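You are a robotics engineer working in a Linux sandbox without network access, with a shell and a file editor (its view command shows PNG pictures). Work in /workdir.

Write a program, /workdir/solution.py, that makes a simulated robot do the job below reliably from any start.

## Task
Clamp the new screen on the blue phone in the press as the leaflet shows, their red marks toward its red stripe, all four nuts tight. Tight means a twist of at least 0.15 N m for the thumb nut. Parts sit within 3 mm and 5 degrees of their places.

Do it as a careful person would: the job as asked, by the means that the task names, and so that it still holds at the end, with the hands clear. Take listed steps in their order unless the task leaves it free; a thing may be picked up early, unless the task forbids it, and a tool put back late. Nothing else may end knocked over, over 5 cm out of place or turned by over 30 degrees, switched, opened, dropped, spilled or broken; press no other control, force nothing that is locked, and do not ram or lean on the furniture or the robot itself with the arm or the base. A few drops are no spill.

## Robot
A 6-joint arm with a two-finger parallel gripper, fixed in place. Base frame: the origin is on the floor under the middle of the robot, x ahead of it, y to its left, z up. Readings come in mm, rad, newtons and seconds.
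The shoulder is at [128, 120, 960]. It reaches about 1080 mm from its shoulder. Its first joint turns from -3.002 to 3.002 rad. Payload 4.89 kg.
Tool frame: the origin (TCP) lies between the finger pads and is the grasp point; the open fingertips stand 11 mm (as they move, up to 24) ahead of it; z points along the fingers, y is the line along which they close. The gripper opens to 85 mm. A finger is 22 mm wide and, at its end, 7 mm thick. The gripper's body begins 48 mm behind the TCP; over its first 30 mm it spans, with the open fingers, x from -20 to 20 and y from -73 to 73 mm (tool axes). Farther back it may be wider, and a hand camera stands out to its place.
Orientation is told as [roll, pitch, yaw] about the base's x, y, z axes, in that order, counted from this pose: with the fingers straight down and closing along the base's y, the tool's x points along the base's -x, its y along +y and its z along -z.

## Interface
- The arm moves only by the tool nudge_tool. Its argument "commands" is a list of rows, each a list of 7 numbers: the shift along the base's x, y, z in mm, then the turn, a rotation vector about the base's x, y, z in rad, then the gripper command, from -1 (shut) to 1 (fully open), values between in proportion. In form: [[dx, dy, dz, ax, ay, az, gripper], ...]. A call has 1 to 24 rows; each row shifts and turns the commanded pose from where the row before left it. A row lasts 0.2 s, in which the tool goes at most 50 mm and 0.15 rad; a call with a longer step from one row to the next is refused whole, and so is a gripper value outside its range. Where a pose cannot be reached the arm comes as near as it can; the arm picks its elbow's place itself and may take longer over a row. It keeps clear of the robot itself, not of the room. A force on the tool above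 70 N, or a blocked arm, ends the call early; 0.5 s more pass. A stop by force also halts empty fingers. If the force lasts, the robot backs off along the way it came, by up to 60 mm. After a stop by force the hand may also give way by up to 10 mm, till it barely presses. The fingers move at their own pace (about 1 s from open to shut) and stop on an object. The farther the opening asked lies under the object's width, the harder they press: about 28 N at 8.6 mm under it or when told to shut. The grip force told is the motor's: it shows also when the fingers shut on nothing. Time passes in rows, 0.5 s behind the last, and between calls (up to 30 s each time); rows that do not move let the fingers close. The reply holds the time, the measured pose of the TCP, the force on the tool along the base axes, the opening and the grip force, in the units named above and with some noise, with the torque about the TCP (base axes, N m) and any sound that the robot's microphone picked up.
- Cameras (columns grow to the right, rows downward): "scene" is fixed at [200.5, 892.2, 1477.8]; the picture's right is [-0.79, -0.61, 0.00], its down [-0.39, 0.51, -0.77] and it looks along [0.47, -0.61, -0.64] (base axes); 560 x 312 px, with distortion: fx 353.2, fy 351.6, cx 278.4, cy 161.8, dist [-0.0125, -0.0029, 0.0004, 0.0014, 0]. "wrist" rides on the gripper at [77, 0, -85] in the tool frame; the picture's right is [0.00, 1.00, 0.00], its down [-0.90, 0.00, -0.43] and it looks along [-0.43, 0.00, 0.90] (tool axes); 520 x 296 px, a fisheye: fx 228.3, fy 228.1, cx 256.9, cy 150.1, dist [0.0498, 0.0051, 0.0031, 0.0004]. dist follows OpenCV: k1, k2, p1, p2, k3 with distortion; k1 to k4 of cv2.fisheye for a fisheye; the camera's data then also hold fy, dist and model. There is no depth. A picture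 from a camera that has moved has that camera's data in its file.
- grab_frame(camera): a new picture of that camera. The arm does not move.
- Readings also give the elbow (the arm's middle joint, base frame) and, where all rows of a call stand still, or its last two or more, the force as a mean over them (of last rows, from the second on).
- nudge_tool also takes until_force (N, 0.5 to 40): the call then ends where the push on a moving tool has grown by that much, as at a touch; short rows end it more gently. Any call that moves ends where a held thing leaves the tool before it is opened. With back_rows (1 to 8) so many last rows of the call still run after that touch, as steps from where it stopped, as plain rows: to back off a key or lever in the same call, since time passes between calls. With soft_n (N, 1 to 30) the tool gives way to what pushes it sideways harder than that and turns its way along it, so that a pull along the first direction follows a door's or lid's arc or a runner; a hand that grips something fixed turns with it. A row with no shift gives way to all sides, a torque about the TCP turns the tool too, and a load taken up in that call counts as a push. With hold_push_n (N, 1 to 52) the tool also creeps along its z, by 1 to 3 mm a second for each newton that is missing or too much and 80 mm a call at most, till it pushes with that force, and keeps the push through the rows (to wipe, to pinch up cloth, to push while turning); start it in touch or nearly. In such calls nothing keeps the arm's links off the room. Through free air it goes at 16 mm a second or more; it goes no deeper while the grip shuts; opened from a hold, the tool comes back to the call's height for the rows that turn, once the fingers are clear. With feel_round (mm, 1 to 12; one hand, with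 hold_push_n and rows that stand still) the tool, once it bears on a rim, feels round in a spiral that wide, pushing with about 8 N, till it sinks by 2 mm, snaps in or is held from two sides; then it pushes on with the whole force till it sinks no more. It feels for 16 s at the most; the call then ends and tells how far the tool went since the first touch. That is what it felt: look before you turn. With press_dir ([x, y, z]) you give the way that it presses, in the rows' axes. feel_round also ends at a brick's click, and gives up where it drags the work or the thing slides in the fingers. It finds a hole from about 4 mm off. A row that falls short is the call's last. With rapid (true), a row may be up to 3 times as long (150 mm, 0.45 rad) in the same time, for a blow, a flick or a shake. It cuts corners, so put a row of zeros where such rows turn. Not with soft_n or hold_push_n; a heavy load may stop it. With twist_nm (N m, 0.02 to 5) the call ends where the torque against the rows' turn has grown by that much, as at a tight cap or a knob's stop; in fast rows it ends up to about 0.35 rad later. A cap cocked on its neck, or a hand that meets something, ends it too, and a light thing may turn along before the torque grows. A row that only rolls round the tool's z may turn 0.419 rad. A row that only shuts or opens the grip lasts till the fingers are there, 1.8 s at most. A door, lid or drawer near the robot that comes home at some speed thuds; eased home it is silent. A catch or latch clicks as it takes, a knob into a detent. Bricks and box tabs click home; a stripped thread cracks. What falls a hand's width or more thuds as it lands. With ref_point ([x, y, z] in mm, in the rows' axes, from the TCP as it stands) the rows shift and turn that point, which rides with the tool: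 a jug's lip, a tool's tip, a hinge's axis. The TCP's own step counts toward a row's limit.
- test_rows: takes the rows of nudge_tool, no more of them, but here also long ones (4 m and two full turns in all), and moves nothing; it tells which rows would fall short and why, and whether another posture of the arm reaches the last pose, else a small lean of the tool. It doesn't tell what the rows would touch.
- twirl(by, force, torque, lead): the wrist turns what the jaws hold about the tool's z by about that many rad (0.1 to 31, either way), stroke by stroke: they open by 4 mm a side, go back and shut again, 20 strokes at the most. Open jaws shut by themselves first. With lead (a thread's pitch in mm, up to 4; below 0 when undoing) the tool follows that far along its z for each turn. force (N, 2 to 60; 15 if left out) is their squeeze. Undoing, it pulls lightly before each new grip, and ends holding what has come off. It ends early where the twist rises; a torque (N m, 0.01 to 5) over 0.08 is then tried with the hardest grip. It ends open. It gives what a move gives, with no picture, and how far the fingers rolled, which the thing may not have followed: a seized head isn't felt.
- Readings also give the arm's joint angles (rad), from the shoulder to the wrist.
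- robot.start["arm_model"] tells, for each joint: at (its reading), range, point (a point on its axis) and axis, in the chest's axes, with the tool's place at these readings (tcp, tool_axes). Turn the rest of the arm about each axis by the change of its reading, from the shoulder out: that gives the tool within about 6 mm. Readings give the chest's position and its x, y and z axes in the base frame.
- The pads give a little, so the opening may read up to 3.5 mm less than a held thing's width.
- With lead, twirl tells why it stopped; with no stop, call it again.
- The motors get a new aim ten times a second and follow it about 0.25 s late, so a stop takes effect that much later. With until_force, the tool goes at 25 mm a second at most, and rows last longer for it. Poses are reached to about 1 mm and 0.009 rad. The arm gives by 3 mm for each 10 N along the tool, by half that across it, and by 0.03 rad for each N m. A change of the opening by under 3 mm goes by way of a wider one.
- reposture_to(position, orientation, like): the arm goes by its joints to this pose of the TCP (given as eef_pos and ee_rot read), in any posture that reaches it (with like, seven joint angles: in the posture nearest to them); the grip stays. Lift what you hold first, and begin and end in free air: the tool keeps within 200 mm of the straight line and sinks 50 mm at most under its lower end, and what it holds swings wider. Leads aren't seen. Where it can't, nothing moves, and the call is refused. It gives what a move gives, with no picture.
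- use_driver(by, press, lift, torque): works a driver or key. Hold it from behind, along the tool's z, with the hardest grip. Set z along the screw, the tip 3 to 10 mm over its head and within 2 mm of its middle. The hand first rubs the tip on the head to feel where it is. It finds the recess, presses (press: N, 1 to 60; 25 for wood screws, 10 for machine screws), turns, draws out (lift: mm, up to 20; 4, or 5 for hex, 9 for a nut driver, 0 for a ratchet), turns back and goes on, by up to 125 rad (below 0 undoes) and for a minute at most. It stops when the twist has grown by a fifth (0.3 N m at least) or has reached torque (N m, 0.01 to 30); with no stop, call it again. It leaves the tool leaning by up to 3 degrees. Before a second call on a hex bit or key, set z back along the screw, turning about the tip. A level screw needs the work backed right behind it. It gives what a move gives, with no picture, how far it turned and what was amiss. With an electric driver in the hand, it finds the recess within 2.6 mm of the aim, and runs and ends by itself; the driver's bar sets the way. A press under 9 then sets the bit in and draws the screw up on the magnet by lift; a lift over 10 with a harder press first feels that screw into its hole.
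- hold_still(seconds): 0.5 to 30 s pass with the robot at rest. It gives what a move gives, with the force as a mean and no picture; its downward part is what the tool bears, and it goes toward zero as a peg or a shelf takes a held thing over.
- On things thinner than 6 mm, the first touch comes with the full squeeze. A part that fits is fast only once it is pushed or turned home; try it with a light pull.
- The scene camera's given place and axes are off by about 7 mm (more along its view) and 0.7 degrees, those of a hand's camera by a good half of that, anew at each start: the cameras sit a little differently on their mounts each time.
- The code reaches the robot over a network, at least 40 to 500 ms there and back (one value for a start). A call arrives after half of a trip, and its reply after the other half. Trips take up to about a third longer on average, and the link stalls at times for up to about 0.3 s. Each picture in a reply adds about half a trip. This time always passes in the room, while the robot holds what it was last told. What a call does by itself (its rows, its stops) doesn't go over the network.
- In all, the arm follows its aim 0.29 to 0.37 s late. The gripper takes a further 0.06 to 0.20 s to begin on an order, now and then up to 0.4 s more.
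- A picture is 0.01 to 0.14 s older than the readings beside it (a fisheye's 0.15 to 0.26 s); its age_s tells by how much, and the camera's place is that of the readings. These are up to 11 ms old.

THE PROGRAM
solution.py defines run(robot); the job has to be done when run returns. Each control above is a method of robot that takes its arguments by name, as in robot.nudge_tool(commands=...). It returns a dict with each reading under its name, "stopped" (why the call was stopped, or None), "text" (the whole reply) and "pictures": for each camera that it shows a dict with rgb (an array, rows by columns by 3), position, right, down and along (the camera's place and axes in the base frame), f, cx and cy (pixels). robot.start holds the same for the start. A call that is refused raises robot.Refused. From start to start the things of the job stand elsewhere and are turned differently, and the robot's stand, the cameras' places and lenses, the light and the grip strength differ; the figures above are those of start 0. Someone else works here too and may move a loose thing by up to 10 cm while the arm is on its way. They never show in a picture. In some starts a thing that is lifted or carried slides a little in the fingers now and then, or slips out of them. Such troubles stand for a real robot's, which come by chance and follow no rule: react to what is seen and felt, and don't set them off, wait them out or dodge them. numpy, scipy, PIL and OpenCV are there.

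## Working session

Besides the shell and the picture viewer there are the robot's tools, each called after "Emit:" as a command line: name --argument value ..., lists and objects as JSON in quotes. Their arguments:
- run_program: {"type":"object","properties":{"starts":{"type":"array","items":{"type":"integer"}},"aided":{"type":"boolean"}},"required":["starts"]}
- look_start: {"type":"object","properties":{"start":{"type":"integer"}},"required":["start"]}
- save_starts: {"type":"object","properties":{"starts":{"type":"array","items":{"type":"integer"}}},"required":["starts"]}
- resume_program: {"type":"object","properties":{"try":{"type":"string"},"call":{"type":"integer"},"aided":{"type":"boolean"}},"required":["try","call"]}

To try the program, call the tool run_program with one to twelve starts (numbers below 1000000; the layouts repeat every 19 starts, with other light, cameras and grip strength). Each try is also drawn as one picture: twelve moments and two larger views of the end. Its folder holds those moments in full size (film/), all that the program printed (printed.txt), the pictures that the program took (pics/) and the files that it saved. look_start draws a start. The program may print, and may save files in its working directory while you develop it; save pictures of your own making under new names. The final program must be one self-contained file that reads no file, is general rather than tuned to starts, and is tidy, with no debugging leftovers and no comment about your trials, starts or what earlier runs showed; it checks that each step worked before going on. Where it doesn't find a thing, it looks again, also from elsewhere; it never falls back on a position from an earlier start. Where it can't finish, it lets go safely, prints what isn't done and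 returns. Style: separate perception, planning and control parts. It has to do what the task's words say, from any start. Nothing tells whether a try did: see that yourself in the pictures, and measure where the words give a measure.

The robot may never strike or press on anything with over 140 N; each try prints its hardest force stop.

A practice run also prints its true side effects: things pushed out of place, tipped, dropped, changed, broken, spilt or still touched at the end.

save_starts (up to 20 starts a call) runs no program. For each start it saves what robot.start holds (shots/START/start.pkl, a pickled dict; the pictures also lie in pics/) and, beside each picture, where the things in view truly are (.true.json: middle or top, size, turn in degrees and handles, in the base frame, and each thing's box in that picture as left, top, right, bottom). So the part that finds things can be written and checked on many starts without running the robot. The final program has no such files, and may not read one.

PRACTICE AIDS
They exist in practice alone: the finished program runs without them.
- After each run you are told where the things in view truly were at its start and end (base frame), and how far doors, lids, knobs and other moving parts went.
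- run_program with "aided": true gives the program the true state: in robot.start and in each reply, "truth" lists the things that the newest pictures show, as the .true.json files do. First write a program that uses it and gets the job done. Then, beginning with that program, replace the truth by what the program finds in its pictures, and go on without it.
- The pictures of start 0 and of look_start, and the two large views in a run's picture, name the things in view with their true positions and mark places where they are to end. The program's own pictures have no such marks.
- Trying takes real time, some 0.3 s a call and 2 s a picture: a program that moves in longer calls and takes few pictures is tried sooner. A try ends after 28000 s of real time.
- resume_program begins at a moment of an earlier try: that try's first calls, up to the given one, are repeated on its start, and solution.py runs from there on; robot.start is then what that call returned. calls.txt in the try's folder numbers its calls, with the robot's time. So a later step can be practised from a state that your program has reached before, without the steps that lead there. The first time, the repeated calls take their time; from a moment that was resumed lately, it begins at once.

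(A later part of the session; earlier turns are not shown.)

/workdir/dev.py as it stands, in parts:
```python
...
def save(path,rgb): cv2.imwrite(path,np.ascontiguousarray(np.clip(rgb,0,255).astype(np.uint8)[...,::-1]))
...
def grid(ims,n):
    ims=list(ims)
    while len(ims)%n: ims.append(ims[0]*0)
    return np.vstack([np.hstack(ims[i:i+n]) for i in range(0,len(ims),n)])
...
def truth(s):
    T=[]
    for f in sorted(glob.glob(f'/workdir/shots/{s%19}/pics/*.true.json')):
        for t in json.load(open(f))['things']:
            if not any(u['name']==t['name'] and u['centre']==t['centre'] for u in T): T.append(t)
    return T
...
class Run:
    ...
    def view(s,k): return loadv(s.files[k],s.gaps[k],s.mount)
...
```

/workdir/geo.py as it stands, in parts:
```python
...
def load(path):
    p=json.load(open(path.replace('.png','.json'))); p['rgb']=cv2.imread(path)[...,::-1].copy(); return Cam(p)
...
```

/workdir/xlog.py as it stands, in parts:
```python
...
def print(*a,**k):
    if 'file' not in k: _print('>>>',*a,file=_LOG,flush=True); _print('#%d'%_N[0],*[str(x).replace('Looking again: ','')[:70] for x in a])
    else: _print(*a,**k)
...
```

Emit:
run_program --starts '[73,74,75,76,77,78,79,80,81,82,83,84]' --aided true

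```text
start 73: the program ran to its end; ended at 2350 s after 1395 calls; force stops 0; side effects: none; picture: runs/019_start73/film.png
truly, at the start (base frame, mm): blue phone middle [675.0, 491.0, 756.0], turned -90.0 degrees; new screen middle [676.0, 583.0, 753.0], turned -90.0 degrees; yellow rubber pad middle [829.0, 491.0, 754.0], turned -90.0 degrees; pressure plate middle [830.0, 583.0, 756.0], turned -90.0 degrees; clamp bar middle [828.0, 191.0, 744.0], turned -85.0 degrees; clamp bar middle [878.0, 243.0, 744.0], turned -96.0 degrees; corner stop middle [694.0, 76.0, 749.0], turned 26.0 degrees; nylon washer middle [772.0, 249.0, 754.0], turned -88.0 degrees; corner stop middle [715.0, 227.0, 749.0], turned 88.0 degrees; nylon washer middle [774.0, 203.0, 754.0], turned -88.0 degrees; corner stop middle [668.0, 125.0, 749.0], turned -76.0 degrees; nylon washer middle [776.0, 157.0, 754.0], turned -88.0 degrees; corner stop middle [642.0, 61.0, 749.0], turned 83.0 degrees; nylon washer middle [778.0, 111.0, 754.0], turned -88.0 degrees; thumb nut middle [594.0, 65.0, 748.0], turned -31.0 degrees; thumb nut middle [613.0, 169.0, 748.0], turned 5.0 degrees
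truly, at the end (base frame, mm): blue phone middle [769.0, 355.0, 756.0], turned -90.0 degrees; yellow rubber pad middle [768.0, 354.0, 765.0], turned -90.0 degrees; pressure plate middle [769.0, 355.0, 771.0], turned -90.0 degrees; clamp bar middle [737.0, 354.0, 780.0], turned -90.0 degrees; clamp bar middle [798.0, 356.0, 780.0], turned 90.0 degrees; corner stop middle [701.0, 324.0, 761.0], turned 0.0 degrees; nylon washer middle [798.0, 403.0, 786.0], turned 126.0 degrees; corner stop middle [835.0, 386.0, 761.0], turned -179.0 degrees; corner stop middle [701.0, 385.0, 761.0], turned -91.0 degrees; corner stop middle [835.0, 324.0, 762.0], turned 89.0 degrees; thumb nut middle [738.0, 307.0, 799.0], turned -100.0 degrees; thumb nut middle [738.0, 403.0, 799.0], turned -147.0 degrees; thumb nut middle [798.0, 403.0, 801.0], turned 74.0 degrees; press parts mat middle [752.0, 537.0, 746.0], turned -90.0 degrees; washer mat middle [777.0, 180.0, 746.0], turned -84.0 degrees; screen press leaflet middle [982.0, 355.0, 885.0], turned -90.0 degrees
#333 DROP washer
#335 the washer isn't in the fingers
#397 DROP washer
#399 the washer isn't in the fingers
#466 a fallen washer has been set down
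#525 DROP washer
#527 the washer isn't in the fingers
#573 DROP washer
#575 the washer isn't in the fingers
#645 a fallen washer has been set down
#755 the washer isn't where it was
#805 the washer isn't in the fingers
#865 the washer isn't in the fingers
#923 the washer isn't in the fingers
#994 a fallen washer has been set down
#1059 a fallen washer has been set down
#1171 DROP thumb nut
#1173 the thumb nut isn't in the fingers
#1261 DROP thumb nut
#1263 the thumb nut isn't in the fingers
#1323 DROP thumb nut
#1325 the thumb nut isn't in the fingers
#1388 Not done: tightening a thumb nut, tightening a thumb nut, tightening a

start 74: the program ran to its end; ended at 2079 s after 1201 calls; force stops 0; side effects: none; picture: runs/019_start74/film.png
truly, at the start (base frame, mm): blue phone middle [659.0, 400.0, 756.0], turned -88.0 degrees; new screen middle [656.0, 492.0, 753.0], turned -88.0 degrees; yellow rubber pad middle [813.0, 405.0, 754.0], turned -88.0 degrees; pressure plate middle [810.0, 497.0, 756.0], turned -88.0 degrees; clamp bar middle [830.0, 69.0, 744.0], turned -85.0 degrees; clamp bar middle [875.0, 85.0, 744.0], turned -90.0 degrees; corner stop middle [652.0, 193.0, 749.0], turned -154.0 degrees; nylon washer middle [756.0, 168.0, 754.0], turned -86.0 degrees; corner stop middle [621.0, 310.0, 749.0], turned -146.0 degrees; nylon washer middle [760.0, 122.0, 754.0], turned -86.0 degrees; corner stop middle [977.0, -9.0, 749.0], turned -17.0 degrees; nylon washer middle [763.0, 76.0, 754.0], turned -86.0 degrees; corner stop middle [654.0, 143.0, 749.0], turned -178.0 degrees; nylon washer middle [766.0, 30.0, 754.0], turned -86.0 degrees; thumb nut middle [704.0, 171.0, 748.0], turned -55.0 degrees; thumb nut middle [664.0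, 86.0, 748.0], turned 124.0 degrees
truly, at the end (base frame, mm): blue phone middle [769.0, 256.0, 756.0], turned -90.0 degrees; new screen middle [768.0, 255.0, 761.0], turned -90.0 degrees; yellow rubber pad middle [769.0, 255.0, 765.0], turned -90.0 degrees; pressure plate middle [768.0, 254.0, 771.0], turned -90.0 degrees; clamp bar middle [739.0, 255.0, 780.0], turned -90.0 degrees; clamp bar middle [798.0, 256.0, 780.0], turned 90.0 degrees; corner stop middle [835.0, 286.0, 761.0], turned -180.0 degrees; nylon washer middle [798.0, 303.0, 786.0], turned -69.0 degrees; corner stop middle [701.0, 224.0, 762.0], turned -1.0 degrees; corner stop middle [701.0, 286.0, 761.0], turned -90.0 degrees; nylon washer middle [738.0, 207.0, 786.0], turned -95.0 degrees; corner stop middle [835.0, 224.0, 762.0], turned 90.0 degrees; thumb nut middle [798.0, 303.0, 799.0], turned 176.0 degrees; thumb nut middle [738.0, 207.0, 799.0], turned 85.0 degrees; thumb nut middle [798.0, 207.0, 799.0], turned -131.0 degrees; thumb nut middle [738.0, 303.0, 799.0], turned -84.0 degrees
#329 DROP washer
#331 the washer isn't in the fingers
#395 a fallen washer has been set down
#454 DROP washer
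#456 the washer isn't in the fingers
#562 DROP washer
#564 the washer isn't in the fingers
#627 a fallen washer has been set down
#687 DROP washer
#689 the washer isn't in the fingers
#758 a fallen washer has been set down
#864 DROP thumb nut
#866 the thumb nut isn't in the fingers
#926 DROP thumb nut
#928 the thumb nut isn't in the fingers
#986 DROP thumb nut
#988 the thumb nut isn't in the fingers
#1052 a fallen thumb nut has been set down
#1194 Not done: tightening a thumb nut, tightening a thumb nut, tightening a

start 75: the program ran to its end; ended at 2656 s after 1446 calls; force stops 0; side effects: none; picture: runs/019_start75/film.png
truly, at the start (base frame, mm): blue phone middle [711.0, 485.0, 756.0], turned -93.0 degrees; new screen middle [715.0, 577.0, 753.0], turned -93.0 degrees; yellow rubber pad middle [865.0, 478.0, 754.0], turned -93.0 degrees; pressure plate middle [869.0, 570.0, 756.0], turned -93.0 degrees; clamp bar middle [895.0, 207.0, 744.0], turned -91.0 degrees; clamp bar middle [932.0, 185.0, 744.0], turned -91.0 degrees; corner stop middle [689.0, 152.0, 749.0], turned -148.0 degrees; nylon washer middle [810.0, 245.0, 754.0], turned -84.0 degrees; corner stop middle [956.0, 84.0, 749.0], turned -160.0 degrees; nylon washer middle [814.0, 199.0, 754.0], turned -84.0 degrees; corner stop middle [669.0, 378.0, 749.0], turned 100.0 degrees; nylon washer middle [819.0, 153.0, 754.0], turned -84.0 degrees; corner stop middle [648.0, 204.0, 749.0], turned 66.0 degrees; nylon washer middle [823.0, 108.0, 754.0], turned -84.0 degrees; thumb nut middle [688.0, 328.0, 748.0], turned -4.0 degrees; thumb nut middle [669.0, 78.0, 748.0], turned -150.0 degrees
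truly, at the end (base frame, mm): blue phone middle [818.0, 355.0, 756.0], turned -90.0 degrees; new screen middle [817.0, 355.0, 761.0], turned -90.0 degrees; yellow rubber pad middle [818.0, 355.0, 765.0], turned -90.0 degrees; pressure plate middle [819.0, 355.0, 771.0], turned -90.0 degrees; clamp bar middle [856.0, 355.0, 780.0], turned 99.0 degrees; clamp bar middle [788.0, 355.0, 780.0], turned 90.0 degrees; corner stop middle [751.0, 385.0, 761.0], turned -91.0 degrees; nylon washer middle [867.0, 291.0, 754.0], turned -54.0 degrees; corner stop middle [885.0, 324.0, 761.0], turned 90.0 degrees; nylon washer middle [788.0, 307.0, 786.0], turned -82.0 degrees; corner stop middle [885.0, 386.0, 761.0], turned -180.0 degrees; nylon washer middle [848.0, 403.0, 786.0], turned -70.0 degrees; corner stop middle [751.0, 324.0, 761.0], turned 1.0 degrees; thumb nut middle [788.0, 307.0, 801.0], turned -9.0 degrees; thumb nut middle [848.0, 403.0, 799.0], turned 170.0 degrees; thumb nut middle [848.0, 307.0, 799.0], turned 70.0 degrees
#137 no corner stop can be taken
#410 DROP washer
#412 the washer isn't in the fingers
#517 the washer isn't where it was
#575 DROP washer
#577 the washer isn't in the fingers
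#639 DROP washer
#641 the washer isn't in the fingers
#691 no washer can be taken
#747 no washer can be taken
#808 the fingers came down on something
#864 a fallen washer has been set down
#924 DROP washer
#926 the washer isn't in the fingers
#991 a fallen washer has been set down
#1073 DROP thumb nut
#1075 the thumb nut isn't in the fingers
#1136 a fallen thumb nut has been set down
#1194 DROP thumb nut
#1196 the thumb nut isn't in the fingers
#1264 a fallen thumb nut has been set down
#1324 DROP thumb nut
#1326 the thumb nut isn't in the fingers
#1439 Not done: tightening a thumb nut, tightening a thumb nut, tightening a

start 76: the program ran to its end; ended at 1754 s after 991 calls; force stops 0; side effects: none; picture: runs/019_start76/film.png
truly, at the start (base frame, mm): blue phone middle [630.0, 542.0, 756.0], turned -91.0 degrees; new screen middle [633.0, 634.0, 753.0], turned -91.0 degrees; yellow rubber pad middle [784.0, 538.0, 754.0], turned -91.0 degrees; pressure plate middle [786.0, 630.0, 756.0], turned -91.0 degrees; clamp bar middle [784.0, 217.0, 744.0], turned -97.0 degrees; clamp bar middle [831.0, 245.0, 744.0], turned -93.0 degrees; corner stop middle [571.0, 460.0, 749.0], turned 6.0 degrees; nylon washer middle [723.0, 296.0, 754.0], turned -90.0 degrees; corner stop middle [878.0, 147.0, 749.0], turned 0.0 degrees; nylon washer middle [723.0, 250.0, 754.0], turned -90.0 degrees; corner stop middle [660.0, 221.0, 749.0], turned 105.0 degrees; nylon washer middle [723.0, 204.0, 754.0], turned -90.0 degrees; corner stop middle [600.0, 141.0, 749.0], turned -10.0 degrees; nylon washer middle [723.0, 158.0, 754.0], turned -90.0 degrees; thumb nut middle [603.0, 282.0, 748.0], turned -27.0 degrees; thumb nut middle [595.0, 375.0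, 748.0], turned -81.0 degrees
truly, at the end (base frame, mm): blue phone middle [719.0, 405.0, 756.0], turned -90.0 degrees; new screen middle [718.0, 405.0, 761.0], turned -90.0 degrees; yellow rubber pad middle [719.0, 404.0, 765.0], turned -90.0 degrees; pressure plate middle [718.0, 405.0, 771.0], turned -90.0 degrees; clamp bar middle [688.0, 405.0, 780.0], turned 89.0 degrees; clamp bar middle [748.0, 405.0, 780.0], turned 90.0 degrees; corner stop middle [785.0, 374.0, 761.0], turned 90.0 degrees; corner stop middle [651.0, 435.0, 761.0], turned -91.0 degrees; nylon washer middle [747.0, 453.0, 786.0], turned -90.0 degrees; corner stop middle [785.0, 436.0, 761.0], turned 180.0 degrees; corner stop middle [652.0, 374.0, 761.0], turned -2.0 degrees; nylon washer middle [688.0, 357.0, 786.0], turned -90.0 degrees; thumb nut middle [688.0, 357.0, 799.0], turned -59.0 degrees; thumb nut middle [748.0, 357.0, 799.0], turned 80.0 degrees; thumb nut middle [688.0, 453.0, 799.0], turned -116.0 degrees; thumb nut middle [748.0, 453.0, 799.0], turned -146.0 degrees
#380 DROP washer
#382 the washer isn't in the fingers
#469 DROP washer
#471 the washer isn't in the fingers
#536 a fallen washer has been set down
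#642 DROP thumb nut
#644 the thumb nut isn't in the fingers
#727 DROP thumb nut
#729 the thumb nut isn't in the fingers
#785 DROP thumb nut
#787 the thumb nut isn't in the fingers
#851 a fallen thumb nut has been set down
#986 Not done: tightening a thumb nut, tightening a thumb nut, tightening a

start 77: the program ran to its end; ended at 2696 s after 1352 calls; force stops 0; side effects: none; picture: runs/019_start77/film.png
truly, at the start (base frame, mm): blue phone middle [684.0, 487.0, 756.0], turned -89.0 degrees; new screen middle [683.0, 579.0, 753.0], turned -89.0 degrees; yellow rubber pad middle [838.0, 488.0, 754.0], turned -89.0 degrees; pressure plate middle [837.0, 580.0, 756.0], turned -89.0 degrees; clamp bar middle [883.0, 94.0, 744.0], turned 1.0 degrees; clamp bar middle [882.0, 185.0, 744.0], turned -91.0 degrees; corner stop middle [604.0, 317.0, 749.0], turned -123.0 degrees; nylon washer middle [764.0, 248.0, 754.0], turned -90.0 degrees; corner stop middle [684.0, 225.0, 749.0], turned 152.0 degrees; nylon washer middle [764.0, 202.0, 754.0], turned -90.0 degrees; corner stop middle [821.0, 143.0, 749.0], turned 3.0 degrees; nylon washer middle [765.0, 156.0, 754.0], turned -90.0 degrees; corner stop middle [681.0, 174.0, 749.0], turned 122.0 degrees; nylon washer middle [765.0, 110.0, 754.0], turned -90.0 degrees; thumb nut middle [697.0, 275.0, 748.0], turned -109.0 degrees; thumb nut middle [621.0, 393.0, 748.0], turned -141.0 degrees
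truly, at the end (base frame, mm): blue phone middle [768.0, 356.0, 756.0], turned -90.0 degrees; new screen middle [767.0, 355.0, 761.0], turned -90.0 degrees; yellow rubber pad middle [768.0, 355.0, 765.0], turned -90.0 degrees; pressure plate middle [768.0, 355.0, 771.0], turned -90.0 degrees; clamp bar middle [738.0, 355.0, 780.0], turned -90.0 degrees; clamp bar middle [798.0, 354.0, 780.0], turned 90.0 degrees; corner stop middle [701.0, 386.0, 761.0], turned -90.0 degrees; nylon washer middle [738.0, 403.0, 786.0], turned -112.0 degrees; corner stop middle [835.0, 325.0, 761.0], turned 90.0 degrees; nylon washer middle [738.0, 307.0, 786.0], turned -90.0 degrees; corner stop middle [835.0, 386.0, 761.0], turned 180.0 degrees; nylon washer middle [798.0, 402.0, 786.0], turned -90.0 degrees; corner stop middle [701.0, 325.0, 761.0], turned 1.0 degrees; thumb nut middle [798.0, 307.0, 799.0], turned -26.0 degrees; thumb nut middle [798.0, 403.0, 799.0], turned -177.0 degrees; thumb nut middle [738.0, 307.0, 799.0], turned -138.0 degrees
#64 the corner stop isn't where it was
#123 DROP corner stop
#125 the corner stop isn't in the fingers
solution.py:1846: UserWarning: Gimbal lock detected. Setting third angle to zero since it is not possible to uniquely determine all angles.
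  _wrap(Scene,'fallen',after=lambda r,sc,s,v,p,m:sc.lacks(s) and L('FALLEN',m,' | '.join(_show(t)[:-10]+'r'*t.resting for t in r[:3])))
solution.py:1844: UserWarning: Gimbal lock detected. Setting third angle to zero since it is not possible to uniquely determine all angles.
  for t in sc.things: L('  ',_show(t),'SEATED' if t.seat else '')
solution.py:1851: UserWarning: Gimbal lock detected. Setting third angle to zero since it is not possible to uniquely determine all angles.
  _wrap(Planner,'next_move',after=lambda r,p,s:L('PLAN',r and (_show(r[0]),'grasp',place_of(r[1].hand),_e(r[0].pose@r[1].hand),'w',r[1].width,'cost %.0f'%r[1].cost,'seat',r[2] and place_of(r[2].pose))))
solution.py:1849: UserWarning: Gimbal lock detected. Setting third angle to zero since it is not possible to uniquely determine all angles.
  _wrap(_G,'track',after=lambda r,t,v:L('VERIFY' if t.seat else 'TRACK',*((_show(r),'moved',place_of(r.pose)-place_of(t.pose),'%.1f'%np.degrees(wrap(yaw_of(r.pose)-yaw_of(t.pose)))) if r else ('FAILED',_show(t)))))
#190 a fallen corner stop has been set down
#250 DROP corner stop
#252 the corner stop isn't in the fingers
#320 a fallen corner stop has been set down
#618 DROP clamp bar
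#620 the clamp bar isn't in the fingers
#680 DROP clamp bar
#682 the clamp bar isn't in the fingers
#747 a fallen clamp bar has been set down
#805 DROP clamp bar
#807 the clamp bar isn't in the fingers
#1000 no washer can be taken
#1067 a fallen washer has been set down
#1153 DROP thumb nut
#1155 the thumb nut isn't in the fingers
#1346 Not done: tightening a thumb nut, tightening a thumb nut, tightening a

start 78: the program ran to its end; ended at 3411 s after 1511 calls; force stops 0; side effects: none; picture: runs/019_start78/film.png
truly, at the start (base frame, mm): blue phone middle [674.0, 482.0, 756.0], turned -85.0 degrees; new screen middle [666.0, 574.0, 753.0], turned -85.0 degrees; yellow rubber pad middle [828.0, 497.0, 754.0], turned -85.0 degrees; pressure plate middle [819.0, 588.0, 756.0], turned -85.0 degrees; clamp bar middle [841.0, 172.0, 744.0], turned -88.0 degrees; clamp bar middle [885.0, 179.0, 744.0], turned -88.0 degrees; corner stop middle [631.0, 204.0, 749.0], turned 60.0 degrees; nylon washer middle [772.0, 235.0, 754.0], turned -90.0 degrees; corner stop middle [635.0, 383.0, 749.0], turned -174.0 degrees; nylon washer middle [772.0, 189.0, 754.0], turned -90.0 degrees; corner stop middle [655.0, 99.0, 749.0], turned -138.0 degrees; nylon washer middle [772.0, 143.0, 754.0], turned -90.0 degrees; corner stop middle [945.0, 90.0, 749.0], turned 21.0 degrees; nylon washer middle [772.0, 97.0, 754.0], turned -90.0 degrees; thumb nut middle [619.0, 281.0, 748.0], turned 73.0 degrees; thumb nut middle [689.0, 275.0, 748.0], turned -109.0 degrees
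truly, at the end (base frame, mm): blue phone middle [768.0, 355.0, 756.0], turned -90.0 degrees; yellow rubber pad middle [768.0, 354.0, 765.0], turned -90.0 degrees; pressure plate middle [769.0, 355.0, 771.0], turned -90.0 degrees; clamp bar middle [738.0, 355.0, 780.0], turned 90.0 degrees; clamp bar middle [798.0, 354.0, 780.0], turned 90.0 degrees; corner stop middle [835.0, 324.0, 761.0], turned 90.0 degrees; nylon washer middle [798.0, 403.0, 786.0], turned -89.0 degrees; corner stop middle [835.0, 386.0, 761.0], turned -179.0 degrees; nylon washer middle [845.0, 301.0, 754.0], turned -24.0 degrees; corner stop middle [701.0, 385.0, 761.0], turned -92.0 degrees; nylon washer middle [738.0, 307.0, 786.0], turned -89.0 degrees; corner stop middle [701.0, 324.0, 761.0], turned 0.0 degrees; nylon washer middle [868.0, 208.0, 748.0], turned 7.0 degrees; thumb nut middle [619.0, 281.0, 748.0], turned 73.0 degrees; thumb nut middle [689.0, 275.0, 748.0], turned -109.0 degrees; thumb nut middle [603.0, 101.0, 748.0], turned 152.0 degrees
#332 DROP washer
#334 the washer isn't in the fingers
#381 DROP washer
#383 the washer isn't in the fingers
#468 DROP washer
#470 the washer isn't in the fingers
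#529 DROP washer
#531 the washer isn't in the fingers
#595 the washer isn't where it was
#650 the washer isn't where it was
#703 the washer isn't where it was
#798 stopped in row 4: the force on the tool changed by as much as was aske
#869 stopped in row 4: the force on the tool changed by as much as was aske
#920 no washer can be taken
#986 the washer isn't where it was
#1079 the washer isn't where it was
#1135 no washer can be taken
#1199 the washer isn't where it was
#1255 the washer isn't where it was
#1305 no washer can be taken
#1400 the washer isn't where it was
#1455 the washer isn't where it was
#1505 no washer can be taken
#1505 GIVEUP a washer couldn't be mounted
#1505 Stopped: a washer couldn't be mounted
#1507 Not done: mounting a washer, mounting a washer, mounting a thumb nut,

start 79: the program ran to its end; ended at 2164 s after 1116 calls; force stops 0; side effects: none; picture: runs/019_start79/film.png
truly, at the start (base frame, mm): blue phone middle [616.0, 503.0, 756.0], turned -92.0 degrees; new screen middle [619.0, 595.0, 753.0], turned -92.0 degrees; yellow rubber pad middle [770.0, 498.0, 754.0], turned -92.0 degrees; pressure plate middle [773.0, 590.0, 756.0], turned -92.0 degrees; clamp bar middle [772.0, 166.0, 744.0], turned -86.0 degrees; clamp bar middle [832.0, 202.0, 744.0], turned -88.0 degrees; corner stop middle [565.0, 351.0, 749.0], turned 162.0 degrees; nylon washer middle [723.0, 246.0, 754.0], turned -90.0 degrees; corner stop middle [608.0, 161.0, 749.0], turned -43.0 degrees; nylon washer middle [723.0, 200.0, 754.0], turned -90.0 degrees; corner stop middle [568.0, 267.0, 749.0], turned -106.0 degrees; nylon washer middle [723.0, 154.0, 754.0], turned -90.0 degrees; corner stop middle [560.0, 88.0, 749.0], turned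 80.0 degrees; nylon washer middle [723.0, 108.0, 754.0], turned -90.0 degrees; thumb nut middle [641.0, 88.0, 748.0], turned -102.0 degrees; thumb nut middle [641.0, 218.0, 748.0], turned -127.0 degrees
truly, at the end (base frame, mm): blue phone middle [718.0, 355.0, 756.0], turned -90.0 degrees; yellow rubber pad middle [719.0, 355.0, 765.0], turned -90.0 degrees; pressure plate middle [719.0, 355.0, 771.0], turned 90.0 degrees; clamp bar middle [689.0, 355.0, 780.0], turned 90.0 degrees; clamp bar middle [749.0, 355.0, 780.0], turned 90.0 degrees; corner stop middle [785.0, 386.0, 761.0], turned -179.0 degrees; nylon washer middle [748.0, 402.0, 786.0], turned -88.0 degrees; corner stop middle [651.0, 386.0, 761.0], turned -91.0 degrees; corner stop middle [651.0, 324.0, 761.0], turned 0.0 degrees; thumb nut middle [748.0, 403.0, 799.0], turned -145.0 degrees; thumb nut middle [688.0, 403.0, 799.0], turned 0.0 degrees; thumb nut middle [688.0, 307.0, 799.0], turned -117.0 degrees; press parts mat middle [694.0, 547.0, 746.0], turned -92.0 degrees; washer mat middle [723.0, 177.0, 746.0], turned -90.0 degrees; screen press leaflet middle [932.0, 355.0, 885.0], turned -90.0 degrees; fresh battery middle [743.0, 700.0, 754.0], turned -90.0 degrees
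#95 the corner stop isn't where it was
#236 DROP blue phone
#238 the blue phone isn't in the fingers
#307 a fallen blue phone has been set down
#369 DROP blue phone
#371 the blue phone isn't in the fingers
#438 a fallen blue phone has been set down
#545 DROP rubber pad
#547 the rubber pad isn't in the fingers
#635 DROP pressure plate
#637 the pressure plate isn't in the fingers
#693 the fingers came down on something
#757 a fallen pressure plate has been set down
#1112 Not done: tightening a thumb nut, tightening a thumb nut, tightening a

start 80: the program ran to its end; ended at 1444 s after 794 calls; force stops 0; side effects: none; picture: runs/019_start80/film.png
truly, at the start (base frame, mm): blue phone middle [676.0, 399.0, 756.0], turned -91.0 degrees; new screen middle [678.0, 491.0, 753.0], turned -91.0 degrees; yellow rubber pad middle [830.0, 396.0, 754.0], turned -91.0 degrees; pressure plate middle [831.0, 488.0, 756.0], turned -91.0 degrees; clamp bar middle [863.0, 118.0, 744.0], turned -117.0 degrees; clamp bar middle [924.0, -2.0, 744.0], turned -25.0 degrees; corner stop middle [716.0, 15.0, 749.0], turned -15.0 degrees; nylon washer middle [783.0, 161.0, 754.0], turned -96.0 degrees; corner stop middle [642.0, 254.0, 749.0], turned -137.0 degrees; nylon washer middle [778.0, 115.0, 754.0], turned -96.0 degrees; corner stop middle [648.0, 32.0, 749.0], turned -96.0 degrees; nylon washer middle [773.0, 70.0, 754.0], turned -96.0 degrees; corner stop middle [633.0, 138.0, 749.0], turned -155.0 degrees; nylon washer middle [768.0, 24.0, 754.0], turned -96.0 degrees; thumb nut middle [701.0, 143.0, 748.0], turned 164.0 degrees; thumb nut middle [710.0, 87.0, 748.0], turned -3.0 degrees
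truly, at the end (base frame, mm): blue phone middle [767.0, 255.0, 756.0], turned -90.0 degrees; yellow rubber pad middle [768.0, 255.0, 765.0], turned -90.0 degrees; pressure plate middle [768.0, 255.0, 771.0], turned -90.0 degrees; clamp bar middle [799.0, 255.0, 780.0], turned 90.0 degrees; clamp bar middle [739.0, 255.0, 780.0], turned -90.0 degrees; corner stop middle [701.0, 224.0, 761.0], turned 0.0 degrees; nylon washer middle [797.0, 303.0, 786.0], turned -124.0 degrees; corner stop middle [701.0, 286.0, 761.0], turned -91.0 degrees; corner stop middle [835.0, 286.0, 761.0], turned 179.0 degrees; corner stop middle [835.0, 224.0, 761.0], turned 91.0 degrees; nylon washer middle [738.0, 303.0, 786.0], turned -99.0 degrees; thumb nut middle [798.0, 207.0, 799.0], turned 50.0 degrees; thumb nut middle [798.0, 303.0, 799.0], turned -45.0 degrees; thumb nut middle [738.0, 303.0, 799.0], turned -131.0 degrees; thumb nut middle [738.0, 207.0, 799.0], turned 132.0 degrees; press parts mat middle [754.0, 444.0, 746.0], turned -91.0 degrees
#177 DROP blue phone
#179 the blue phone isn't in the fingers
#287 DROP pressure plate
#289 the pressure plate isn't in the fingers
#347 DROP pressure plate
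#349 the pressure plate isn't in the fingers
#414 a fallen pressure plate has been set down
#713 the thumb nut isn't in the fingers
#791 Not done: tightening a thumb nut, tightening a thumb nut, tightening a

start 81: the program ran to its end; ended at 1853 s after 1024 calls; force stops 0; side effects: none; picture: runs/019_start81/film.png
truly, at the start (base frame, mm): blue phone middle [579.0, 562.0, 756.0], turned -90.0 degrees; new screen middle [579.0, 654.0, 753.0], turned -90.0 degrees; yellow rubber pad middle [733.0, 564.0, 754.0], turned -90.0 degrees; pressure plate middle [733.0, 656.0, 756.0], turned -90.0 degrees; clamp bar middle [737.0, 284.0, 744.0], turned -84.0 degrees; clamp bar middle [782.0, 285.0, 744.0], turned -91.0 degrees; corner stop middle [873.0, 192.0, 749.0], turned 2.0 degrees; nylon washer middle [678.0, 327.0, 754.0], turned -93.0 degrees; corner stop middle [516.0, 194.0, 749.0], turned 172.0 degrees; nylon washer middle [676.0, 281.0, 754.0], turned -93.0 degrees; corner stop middle [544.0, 478.0, 749.0], turned -163.0 degrees; nylon washer middle [673.0, 235.0, 754.0], turned -93.0 degrees; corner stop middle [534.0, 312.0, 749.0], turned -15.0 degrees; nylon washer middle [671.0, 189.0, 754.0], turned -93.0 degrees; thumb nut middle [608.0, 322.0, 748.0], turned -109.0 degrees; thumb nut middle [552.0, 389.0, 748.0], turned 175.0 degrees
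truly, at the end (base frame, mm): blue phone middle [668.0, 455.0, 756.0], turned -90.0 degrees; yellow rubber pad middle [667.0, 456.0, 765.0], turned -90.0 degrees; pressure plate middle [669.0, 455.0, 771.0], turned -90.0 degrees; clamp bar middle [639.0, 454.0, 780.0], turned -90.0 degrees; clamp bar middle [698.0, 456.0, 780.0], turned 90.0 degrees; corner stop middle [601.0, 486.0, 761.0], turned -89.0 degrees; nylon washer middle [638.0, 407.0, 786.0], turned -68.0 degrees; corner stop middle [735.0, 424.0, 761.0], turned 89.0 degrees; corner stop middle [735.0, 486.0, 761.0], turned -180.0 degrees; corner stop middle [601.0, 424.0, 761.0], turned 0.0 degrees; nylon washer middle [698.0, 503.0, 786.0], turned -96.0 degrees; thumb nut middle [638.0, 503.0, 799.0], turned -147.0 degrees; thumb nut middle [698.0, 407.0, 799.0], turned 108.0 degrees; thumb nut middle [698.0, 503.0, 799.0], turned 154.0 degrees; thumb nut middle [638.0, 407.0, 799.0], turned -146.0 degrees; press parts mat middle [656.0, 609.0, 746.0], turned -90.0 degrees
#202 DROP new screen
#204 the new screen isn't in the fingers
#263 DROP new screen
#266 the new screen isn't in the fingers
#355 DROP rubber pad
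#357 the rubber pad isn't in the fingers
#414 the fingers came down on something
#498 DROP pressure plate
#500 the pressure plate isn't in the fingers
#564 a fallen pressure plate has been set down
#624 DROP pressure plate
#626 the pressure plate isn't in the fingers
#691 a fallen pressure plate has been set down
#1019 Not done: tightening a thumb nut, tightening a thumb nut, tightening a

start 82: the program ran to its end; ended at 2487 s after 1087 calls; force stops 0; side effects: none; picture: runs/019_start82/film.png
truly, at the start (base frame, mm): blue phone middle [685.0, 544.0, 756.0], turned -90.0 degrees; new screen middle [685.0, 636.0, 753.0], turned -90.0 degrees; yellow rubber pad middle [839.0, 544.0, 754.0], turned -90.0 degrees; pressure plate middle [839.0, 636.0, 756.0], turned -90.0 degrees; clamp bar middle [838.0, 204.0, 744.0], turned -91.0 degrees; clamp bar middle [882.0, 235.0, 744.0], turned -91.0 degrees; corner stop middle [624.0, 293.0, 749.0], turned 92.0 degrees; nylon washer middle [762.0, 292.0, 754.0], turned -87.0 degrees; corner stop middle [612.0, 199.0, 749.0], turned -84.0 degrees; nylon washer middle [765.0, 246.0, 754.0], turned -87.0 degrees; corner stop middle [624.0, 355.0, 749.0], turned 0.0 degrees; nylon washer middle [767.0, 200.0, 754.0], turned -87.0 degrees; corner stop middle [694.0, 156.0, 749.0], turned -176.0 degrees; nylon washer middle [770.0, 154.0, 754.0], turned -87.0 degrees; thumb nut middle [593.0, 463.0, 748.0], turned -170.0 degrees; thumb nut middle [875.0, 325.0, 748.0], turned -127.0 degrees
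truly, at the end (base frame, mm): blue phone middle [768.0, 405.0, 756.0], turned -90.0 degrees; new screen middle [685.0, 636.0, 753.0], turned -90.0 degrees; yellow rubber pad middle [839.0, 544.0, 754.0], turned -90.0 degrees; pressure plate middle [839.0, 636.0, 756.0], turned -90.0 degrees; clamp bar middle [838.0, 204.0, 744.0], turned -91.0 degrees; clamp bar middle [882.0, 235.0, 744.0], turned -91.0 degrees; corner stop middle [835.0, 374.0, 761.0], turned 89.0 degrees; nylon washer middle [762.0, 292.0, 754.0], turned -87.0 degrees; corner stop middle [835.0, 435.0, 761.0], turned -178.0 degrees; nylon washer middle [765.0, 246.0, 754.0], turned -87.0 degrees; corner stop middle [701.0, 375.0, 761.0], turned 0.0 degrees; nylon washer middle [767.0, 200.0, 754.0], turned -87.0 degrees; corner stop middle [702.0, 435.0, 761.0], turned -90.0 degrees; nylon washer middle [770.0, 154.0, 754.0], turned -87.0 degrees; thumb nut middle [593.0, 463.0, 748.0], turned -170.0 degrees; thumb nut middle [875.0, 325.0, 748.0], turned -127.0 degrees
#125 the corner stop isn't in the fingers
#275 DROP new screen
#277 the new screen isn't in the fingers
#341 the new screen isn't in the fingers
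#402 the new screen isn't in the fingers
#462 the new screen isn't in the fingers
#525 the new screen isn't in the fingers
#585 the new screen isn't in the fingers
#644 the new screen isn't in the fingers
#703 the new screen isn't in the fingers
#767 the new screen isn't in the fingers
#832 the new screen isn't in the fingers
#894 the new screen isn't in the fingers
#952 the new screen isn't in the fingers
#1018 the new screen isn't in the fingers
#1084 a fallen new screen has been set down
#1084 GIVEUP a new screen couldn't be mounted
#1084 Stopped: a new screen couldn't be mounted
#1086 Not done: mounting a new screen, mounting a rubber pad, mounting a pre

start 83: the program ran to its end; ended at 2078 s after 1119 calls; force stops 0; side effects: none; picture: runs/019_start83/film.png
truly, at the start (base frame, mm): blue phone middle [574.0, 419.0, 756.0], turned -84.0 degrees; new screen middle [565.0, 511.0, 753.0], turned -84.0 degrees; yellow rubber pad middle [728.0, 434.0, 754.0], turned -84.0 degrees; pressure plate middle [719.0, 526.0, 756.0], turned -84.0 degrees; clamp bar middle [726.0, 88.0, 744.0], turned -86.0 degrees; clamp bar middle [782.0, 135.0, 744.0], turned -91.0 degrees; corner stop middle [815.0, 38.0, 749.0], turned 133.0 degrees; nylon washer middle [673.0, 196.0, 754.0], turned -90.0 degrees; corner stop middle [725.0, 211.0, 749.0], turned -34.0 degrees; nylon washer middle [673.0, 150.0, 754.0], turned -90.0 degrees; corner stop middle [534.0, 66.0, 749.0], turned 20.0 degrees; nylon washer middle [673.0, 104.0, 754.0], turned -90.0 degrees; corner stop middle [576.0, 115.0, 749.0], turned -87.0 degrees; nylon washer middle [673.0, 58.0, 754.0], turned -90.0 degrees; thumb nut middle [626.0, 177.0, 748.0], turned -91.0 degrees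; thumb nut middle [583.0, 71.0, 748.0], turned 86.0 degrees
truly, at the end (base frame, mm): blue phone middle [667.0, 305.0, 756.0], turned -90.0 degrees; yellow rubber pad middle [668.0, 304.0, 765.0], turned -90.0 degrees; pressure plate middle [667.0, 306.0, 771.0], turned -90.0 degrees; clamp bar middle [698.0, 305.0, 780.0], turned 90.0 degrees; clamp bar middle [638.0, 305.0, 780.0], turned 90.0 degrees; corner stop middle [735.0, 336.0, 761.0], turned 179.0 degrees; nylon washer middle [698.0, 353.0, 786.0], turned -96.0 degrees; corner stop middle [601.0, 336.0, 761.0], turned -90.0 degrees; corner stop middle [735.0, 274.0, 761.0], turned 91.0 degrees; corner stop middle [601.0, 274.0, 761.0], turned 1.0 degrees; nylon washer middle [638.0, 257.0, 786.0], turned -93.0 degrees; thumb nut middle [638.0, 353.0, 799.0], turned -176.0 degrees; thumb nut middle [698.0, 353.0, 799.0], turned 41.0 degrees; thumb nut middle [698.0, 257.0, 799.0], turned -37.0 degrees; thumb nut middle [638.0, 257.0, 799.0], turned -146.0 degrees; press parts mat middle [646.0, 473.0, 746.0], turned -84.0 degrees
#75 DROP corner stop
#77 the corner stop isn't in the fingers
#138 DROP corner stop
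#140 the corner stop isn't in the fingers
#280 no corner stop can be taken
#509 DROP clamp bar
#511 the clamp bar isn't in the fingers
#561 DROP clamp bar
#563 the clamp bar isn't in the fingers
#616 DROP clamp bar
#618 the clamp bar isn't in the fingers
#809 DROP thumb nut
#811 the thumb nut isn't in the fingers
#888 a fallen thumb nut has been set down
#952 a fallen thumb nut has been set down
#1113 Not done: tightening a thumb nut, tightening a thumb nut, tightening a

start 84: the program ran to its end; ended at 3332 s after 1752 calls; force stops 0; side effects: none; picture: runs/019_start84/film.png
truly, at the start (base frame, mm): blue phone middle [735.0, 444.0, 756.0], turned -90.0 degrees; new screen middle [735.0, 536.0, 753.0], turned -90.0 degrees; yellow rubber pad middle [889.0, 444.0, 754.0], turned -90.0 degrees; pressure plate middle [889.0, 536.0, 756.0], turned -90.0 degrees; clamp bar middle [887.0, 136.0, 744.0], turned -96.0 degrees; clamp bar middle [932.0, 156.0, 744.0], turned -88.0 degrees; corner stop middle [729.0, 219.0, 749.0], turned 98.0 degrees; nylon washer middle [827.0, 216.0, 754.0], turned -100.0 degrees; corner stop middle [681.0, 30.0, 749.0], turned -164.0 degrees; nylon washer middle [818.0, 171.0, 754.0], turned -100.0 degrees; corner stop middle [680.0, 230.0, 749.0], turned 63.0 degrees; nylon washer middle [810.0, 126.0, 754.0], turned -100.0 degrees; corner stop middle [712.0, 105.0, 749.0], turned -47.0 degrees; nylon washer middle [802.0, 80.0, 754.0], turned -100.0 degrees; thumb nut middle [931.0, 358.0, 748.0], turned -165.0 degrees; thumb nut middle [681.0, 328.0, 748.0], turned -59.0 degrees
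truly, at the end (base frame, mm): blue phone middle [818.0, 305.0, 756.0], turned -90.0 degrees; yellow rubber pad middle [819.0, 306.0, 765.0], turned -90.0 degrees; pressure plate middle [836.0, 311.0, 773.0], turned -88.0 degrees; clamp bar middle [788.0, 306.0, 780.0], turned -90.0 degrees; clamp bar middle [848.0, 306.0, 782.0], turned -90.0 degrees; corner stop middle [751.0, 274.0, 761.0], turned 0.0 degrees; corner stop middle [884.0, 335.0, 762.0], turned 180.0 degrees; corner stop middle [885.0, 275.0, 761.0], turned 89.0 degrees; corner stop middle [751.0, 336.0, 761.0], turned -89.0 degrees; nylon washer middle [788.0, 257.0, 787.0], turned -157.0 degrees; thumb nut middle [788.0, 257.0, 799.0], turned 154.0 degrees; thumb nut middle [788.0, 353.0, 799.0], turned -118.0 degrees; thumb nut middle [848.0, 353.0, 799.0], turned -176.0 degrees; thumb nut middle [848.0, 257.0, 799.0], turned -171.0 degrees; press parts mat middle [812.0, 490.0, 746.0], turned -90.0 degrees; washer mat middle [812.0, 147.0, 746.0], turned -102.0 degrees
#141 the corner stop isn't where it was
#771 the clamp bar doesn't show in its seat
#817 DROP washer
#819 the washer isn't in the fingers
#873 DROP washer
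#875 the washer isn't in the fingers
#936 DROP washer
#938 the washer isn't in the fingers
#1010 DROP washer
#1012 the washer isn't in the fingers
#1081 a fallen washer has been set down
#1238 no washer can be taken
#1320 DROP thumb nut
#1322 the thumb nut isn't in the fingers
#1387 a fallen thumb nut has been set down
#1449 DROP thumb nut
#1451 the thumb nut isn't in the fingers
#1509 DROP thumb nut
#1511 the thumb nut isn't in the fingers
#1598 the thumb nut isn't in the fingers
#1745 Not done: tightening a thumb nut, tightening a thumb nut, tightening a
```

```bash
cd /workdir; n=$(grep -n "PLAN ('pressure plate" runs/019_start84/log.txt | head -1 | cut -d: -f1); grep -n "PLAN\|INSERT\|VERIFY\|INHAND\|ASIDE\|>>>" runs/019_start84/log.txt | awk -F: -v n=$n '$1>=n' | head -42 | sed -e 's/array//g' -e 's/  */ /g' | cut -c1-170
```

```text
341:PLAN ('pressure plate [888.39 534.86 751.41] rpy [ 0. 0. -0.1] sup 0.92 seen 1.00', 'grasp', ([-8.24, 0. , 22.33]), ([ -0. , -25. , -0.1]), 'w', 58, 'cost 25', 'seat'
356:INHAND pressure plate [ -7.99 0. -24.03] rpy [-0. 26.11 -0.16] sup 0.83 seen 0.81 d [-6.02 0. 0.48] [-0. 1.11 -0.16]
362:INSERT True pressure plate miss [0.22 0.55 2.52] [-0.03 -0.31 -0.17]
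367:VERIFY pressure plate [815.65 303.84 766.41] rpy [0. 0. 0.15] sup 0.73 seen 1.00 moved [-1.86 -0.25 0. ] 0.2
368:PLAN ('clamp bar [886.32 135.18 739.41] rpy [ 0. 0. 83.79] sup 1.00 seen 1.00', 'grasp', ([ 0. , 0. , 24.02]), ([ 0. , 0. , 83.79]), 'w', 20, 'cost 0', 'seat', ([-30.
383:INHAND clamp bar [ -0.11 0. -23.52] rpy [-0. 1.02 -0.09] sup 0.94 seen 0.70 d [-0.11 0. 1.36] [-0. 1.02 -0.09]
389:INSERT True clamp bar miss [0.61 0.29 3.07] [-0.06 -0.3 0.12]
394:VERIFY clamp bar [786.83 305.13 774.41] rpy [ 0. 0. 90.05] sup 0.80 seen 1.00 moved [-0.69 1.02 0. ] 0.1
395:PLAN ('clamp bar [931.27 154.8 739.41] rpy [ 0. 0. 91.94] sup 1.00 seen 1.00', 'grasp', ([ 0. , 2.93, 26.4 ]), ([ 7. , 0. , -88.06]), 'w', 20, 'cost 28', 'seat', ([30
412:INHAND clamp bar [ -1.4 0. -25.79] rpy [ -0. -0.56 -179.89] sup 0.86 seen 0.70 d [-1.4 0. -0.63] [0. 0.56 0.11]
421:INHAND clamp bar [ -1.66 0. -24.6 ] rpy [ -0. -1.15 179.84] sup 0.95 seen 0.68 d [-0.26 0. 1.18] [-0. 0.6 -0.27]
437:INHAND clamp bar [ -0.23 0. -23.34] rpy [ -0. -1.51 -179.86] sup 0.93 seen 0.72 d [1.43 0. 1.26] [0. 0.36 0.3 ]
452:INSERT False clamp bar miss [-0. 0.33 31.66] [0.06 0.32 1.18]
453:ASIDE (([679.06, 208.73, 763.24]), ([ 0. , -2. , 89.86]), 'left 0')
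460:PLAN ('clamp bar [680.19 210.18 739.41] rpy [ 0. 0. -89.34] sup 0.00 seen 0.00', 'grasp', ([ 0. , 0. , 24.02]), ([ 0. , 0. , -89.34]), 'w', 20, 'cost 0', 'seat', ([30
476:INHAND clamp bar [ -1.93 0. -23.48] rpy [-0. 0.67 -0.19] sup 0.92 seen 0.68 d [-1.93 0. 1.21] [-0. 0.67 -0.19]
488:INHAND clamp bar [ -0.89 0. -23.29] rpy [-0. 0.88 -0.05] sup 0.93 seen 0.70 d [1.04 0. 0.19] [0. 0.21 0.14]
499:INHAND clamp bar [ -0.74 0. -23.05] rpy [-0. 0.92 -0.45] sup 0.93 seen 0.70 d [0.15 0. 0.24] [-0. 0.05 -0.4 ]
509:INSERT False clamp bar miss [-0.88 0.22 33.44] [ 0.01 -0.16 -179.92]
510:ASIDE (([679.07, 208.93, 762.54]), ([ -0. , -1. , -89.55]), 'left 0')
517:PLAN ('clamp bar [679. 209.23 739.41] rpy [ 0. 0. -89.95] sup 0.00 seen 0.00', 'grasp', ([12. , 0. , 24.02]), ([ 0. , 0. , -89.95]), 'w', 20, 'cost 12', 'seat', ([30.
532:INHAND clamp bar [-13.37 0. -23.64] rpy [-0. 1. -0.19] sup 0.95 seen 0.71 d [-1.37 0. 1.15] [-0. 1. -0.19]
550:INHAND clamp bar [-12.31 0. -23.59] rpy [-0. 1.32 -0.31] sup 0.92 seen 0.72 d [1.06 0. 0.05] [-0. 0.32 -0.13]
566:INHAND clamp bar [-12.35 0. -23.29] rpy [-0. 1.3 -0.34] sup 0.93 seen 0.72 d [-0.04 0. 0.3 ] [ 0. -0.02 -0.03]
581:INSERT False clamp bar miss [ 1.07 -1.04 33.25] [ 0. 0.1 179.9]
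582:ASIDE (([679.13, 197.36, 763.22]), ([ 0. , -1. , -89.66]), 'left 0')
589:PLAN ('clamp bar [679.75 209.7 739.41] rpy [ 0. 0. -90.12] sup 0.00 seen 0.00', 'grasp', ([-12. , 0. , 24.02]), ([ 0. , 0. , 89.88]), 'w', 20, 'cost 12', 'seat', ([30
605:INHAND clamp bar [-12.06 0. -23.7 ] rpy [ 0. -0.9 179.71] sup 0.84 seen 0.71 d [-0.06 0. 1.09] [-0. 0.9 -0.29]
620:INHAND clamp bar [-10.88 0. -23.43] rpy [ 0. -1.14 -179.85] sup 0.89 seen 0.71 d [1.18 0. 0.27] [0. 0.24 0.44]
632:INHAND clamp bar [-11.09 0. -23.49] rpy [ 0. -1.96 179.91] sup 0.88 seen 0.70 d [-0.21 0. -0.06] [-0. 0.82 -0.24]
642:INSERT False clamp bar miss [ 0.1 -0.13 32.51] [ 0.11 0.16 179.95]
643:ASIDE (([679.08, 199.01, 763.31]), ([ -0. , -2. , -89.91]), 'left 0')
650:PLAN ('clamp bar [680.65 208.16 739.41] rpy [ 0. 0. 89.79] sup 0.00 seen 0.00', 'grasp', ([25. , 0. , 24.02]), ([ 0. , 0. , 89.79]), 'w', 20, 'cost 25', 'seat', ([30.
667:INHAND clamp bar [-25.81 0. -23.98] rpy [-0. 0.68 -0.16] sup 0.90 seen 0.74 d [-0.81 0. 0.72] [-0. 0.68 -0.16]
680:INHAND clamp bar [-24.22 0. -24.12] rpy [-0. 0.44 -0.08] sup 0.89 seen 0.74 d [ 1.59 0. -0.14] [-0. -0.24 0.08]
697:INHAND clamp bar [-26.19 0. -23.64] rpy [0.01 2.71 0.37] sup 0.90 seen 0.74 d [-1.97 0. 0.48] [0.01 2.27 0.46]
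708:INSERT False clamp bar miss [ 0.26 -0.19 33.25] [ -0.19 -0.21 179.98]
709:ASIDE (([679.23, 234.21, 764.68]), ([ 0. , -3. , 89.63]), 'left 0')
716:PLAN ('clamp bar [679.88 208.1 739.41] rpy [ 0. 0. 89.98] sup 0.00 seen 0.00', 'grasp', ([-25. , 0. , 24.02]), ([ 0. , 0. , 89.98]), 'w', 20, 'cost 25', 'seat', ([30.
731:INHAND clamp bar [ 24.56 0. -23.91] rpy [-0. 0.35 -0.26] sup 0.89 seen 0.62 d [-0.44 0. 0.88] [-0. 0.35 -0.26]
743:INHAND clamp bar [ 25.06 0. -23.16] rpy [-0. 0.44 -0.02] sup 0.90 seen 0.63 d [0.5 0. 0.75] [0. 0.09 0.24]
760:INHAND clamp bar [ 24.23 0. -23.45] rpy [-0. 0.22 -0.07] sup 0.93 seen 0.62 d [-0.83 0. -0.29] [ 0. -0.21 -0.05]
```

```bash
cd /workdir && sed -n 341,367p runs/019_start84/log.txt | sed -e 's/ F \[\([^]]*\)\] \[[^]]*\]/ F[\1]/' -e 's/, / /g' -e 's/  */ /g' | grep -v "pic wrist" | cut -c1-190; cat > t26.py <<'EOF'
from dev import *
run=sys.argv[1]; R=Run(run); T=pickle.load(open(f'runs/{run}/truth.pkl','rb'))
ims=[]
for c in sys.argv[3:]:
    k=min(range(len(R.calls)),key=lambda k:abs(R.calls[k]-int(c))); v=R.view(k)
    tr=min(T,key=lambda e:abs(e[0]-R.calls[k]))[1]
    tr=tr['things'] if isinstance(tr,dict) else tr
    print(R.calls[k],[(t['centre'],t.get('turn')) for t in tr if sys.argv[2] in t['name']])
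    ims.append(cv2.resize(np.clip(v.rgb,0,255).astype(np.uint8)[::-1,::-1],None,fx=1.5,fy=1.5,interpolation=cv2.INTER_CUBIC))
save('v/a.png',grid(ims,2))
EOF
python3 - <<'EOF'
import pickle
T=pickle.load(open('/workdir/runs/019_start84/truth.pkl','rb')); t=T[5][1]; print(type(t), (t if isinstance(t,list) else t['things'])[0])
EOF
```

```text
PLAN ('pressure plate [888.39 534.86 751.41] rpy [ 0. 0. -0.1] sup 0.92 seen 1.00' 'grasp' array([-8.24 0. 22.33]) array([ -0. -25. -0.1]) 'w' 58 'cost 25' 'seat' array([ 0. 0. 15.]))
 #305 nudge7 t 454.2 [879.8 533.9 817.1] [ 0. -24.98 -0.11] F[-0.8 0.0 -0.6] gap 66.5 0.1 
TRACK pressure plate [888.78 535.28 751.41] rpy [ 0. 0. -0.03] sup 1.00 seen 1.00 moved [0.39 0.42 0. ] 0.1
 #308 nudge1 t 456.5 [880.2 534.1 800.8] [ 0.11 -25.1 -0.11] F[0.4 0.6 -0.1] gap 66.5 0.1 
 #309 nudge4 {'until_force': 6} t 458.1 [879.2 535.7 781.4] [ 0.11 -25.1 -0.11] F[-0.7 0.1 0.4] gap 66.5 0.0 
SETTLE [880.53 535.29 780.74] [ 0. -25. -0.03]
 #310 nudge1 t 459.1 [879.4 535.5 780.9] [ 0.11 -25.1 -0.11] F[-0.27 0.11 -0.23] gap 66.5 0.1 
 #311 nudge1 t 460.0 [880.6 535.1 780.8] [ 0.11 -25.1 -0.11] F[0.3 0.3 -0.1] gap 66.5 0.0 
 #312 nudge4 {'until_force': 4} t 461.6 [880.4 535.3 774.2] [ 0.11 -25.1 -0.11] F[0.3 -0.5 -0.6] gap 66.5 0.1 
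 #313 nudge1 t 463.3 [880.3 535.4 774.5] [ 0.17 -25.21 -0.11] F[-0.24 0.34 0.17] gap 57.7 37.5 
 #314 nudge3 {'until_force': 20} t 464.7 [879.8 536.0 789.1] [ 0.11 -25.1 -0.11] F[0.6 -0.5 -1.2] gap 57.7 37.9 
 #315 nudge13 t 468.5 [808.9 302.8 831.8] [ 0.17 -25.1 -0.11] F[-0.6 -0.9 -2.0] gap 57.7 38.3 
 #316 nudge2 t 469.6 [808.8 303.2 807.4] [ 0.11 -25.1 -0.11] F[1.1 -0.5 -1.1] gap 57.7 38.5 
INHAND pressure plate [ -7.99 0. -24.03] rpy [-0. 26.11 -0.16] sup 0.83 seen 0.81 d [-6.02 0. 0.48] [-0. 1.11 -0.16]
SETTLE [814.11 304.12 798.5 ] [ -0.08 -26.11 0.15]
 #319 nudge2 t 472.5 [814.6 303.5 799.5] [ -0.17 -26.18 0.11] F[-0.3 0.6 -1.8] gap 57.7 38.4 
 #320 nudge1 t 473.4 [813.6 302.7 797.9] [ -0.17 -26.18 0.11] F[0.1 0.4 -1.6] gap 57.7 38.2 
 #321 nudge1 t 474.4 [813.9 304.4 798.4] [ -0.17 -26.18 0.11] F[0.4 0.0 -1.8] gap 57.7 38.1 
 #322 nudge5 {'until_force': 4} t 476.0 [814.2 304.7 794.0] [ -0.11 -26.41 0. ] F[-0.5 -0.1 0.2] gap 57.7 37.9 STOP stopped in row 5: the force on the tool changed by as much as was asked; t
INSERT True pressure plate miss [0.22 0.55 2.52] [-0.03 -0.31 -0.17]
 #323 nudge1 t 477.8 [814.2 304.7 794.1] [ -0.11 -26.41 0. ] F[0.04 -0.06 -0.02] gap 66.6 0.0 
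 #324 nudge4 t 479.4 [813.8 305.4 813.4] [ -0.11 -26.41 0. ] F[0.4 0.7 0.1] gap 66.6 0.0 
 #325 nudge2 t 480.5 [814.5 305.9 838.4] [ -0.11 -26.41 0. ] F[0.1 0.4 -0.2] gap 66.6 0.0 
VERIFY pressure plate [815.65 303.84 766.41] rpy [0. 0. 0.15] sup 0.73 seen 1.00 moved [-1.86 -0.25 0. ] 0.2
<class 'list'> {'name': 'blue phone', 'centre': [735.0, 444.0, 756.0], 'size': [58.0, 130.0, 8.0], 'yaw': -90.0, 'tilt': 0, 'foot_top_z': [752.0, 760.0]}
```

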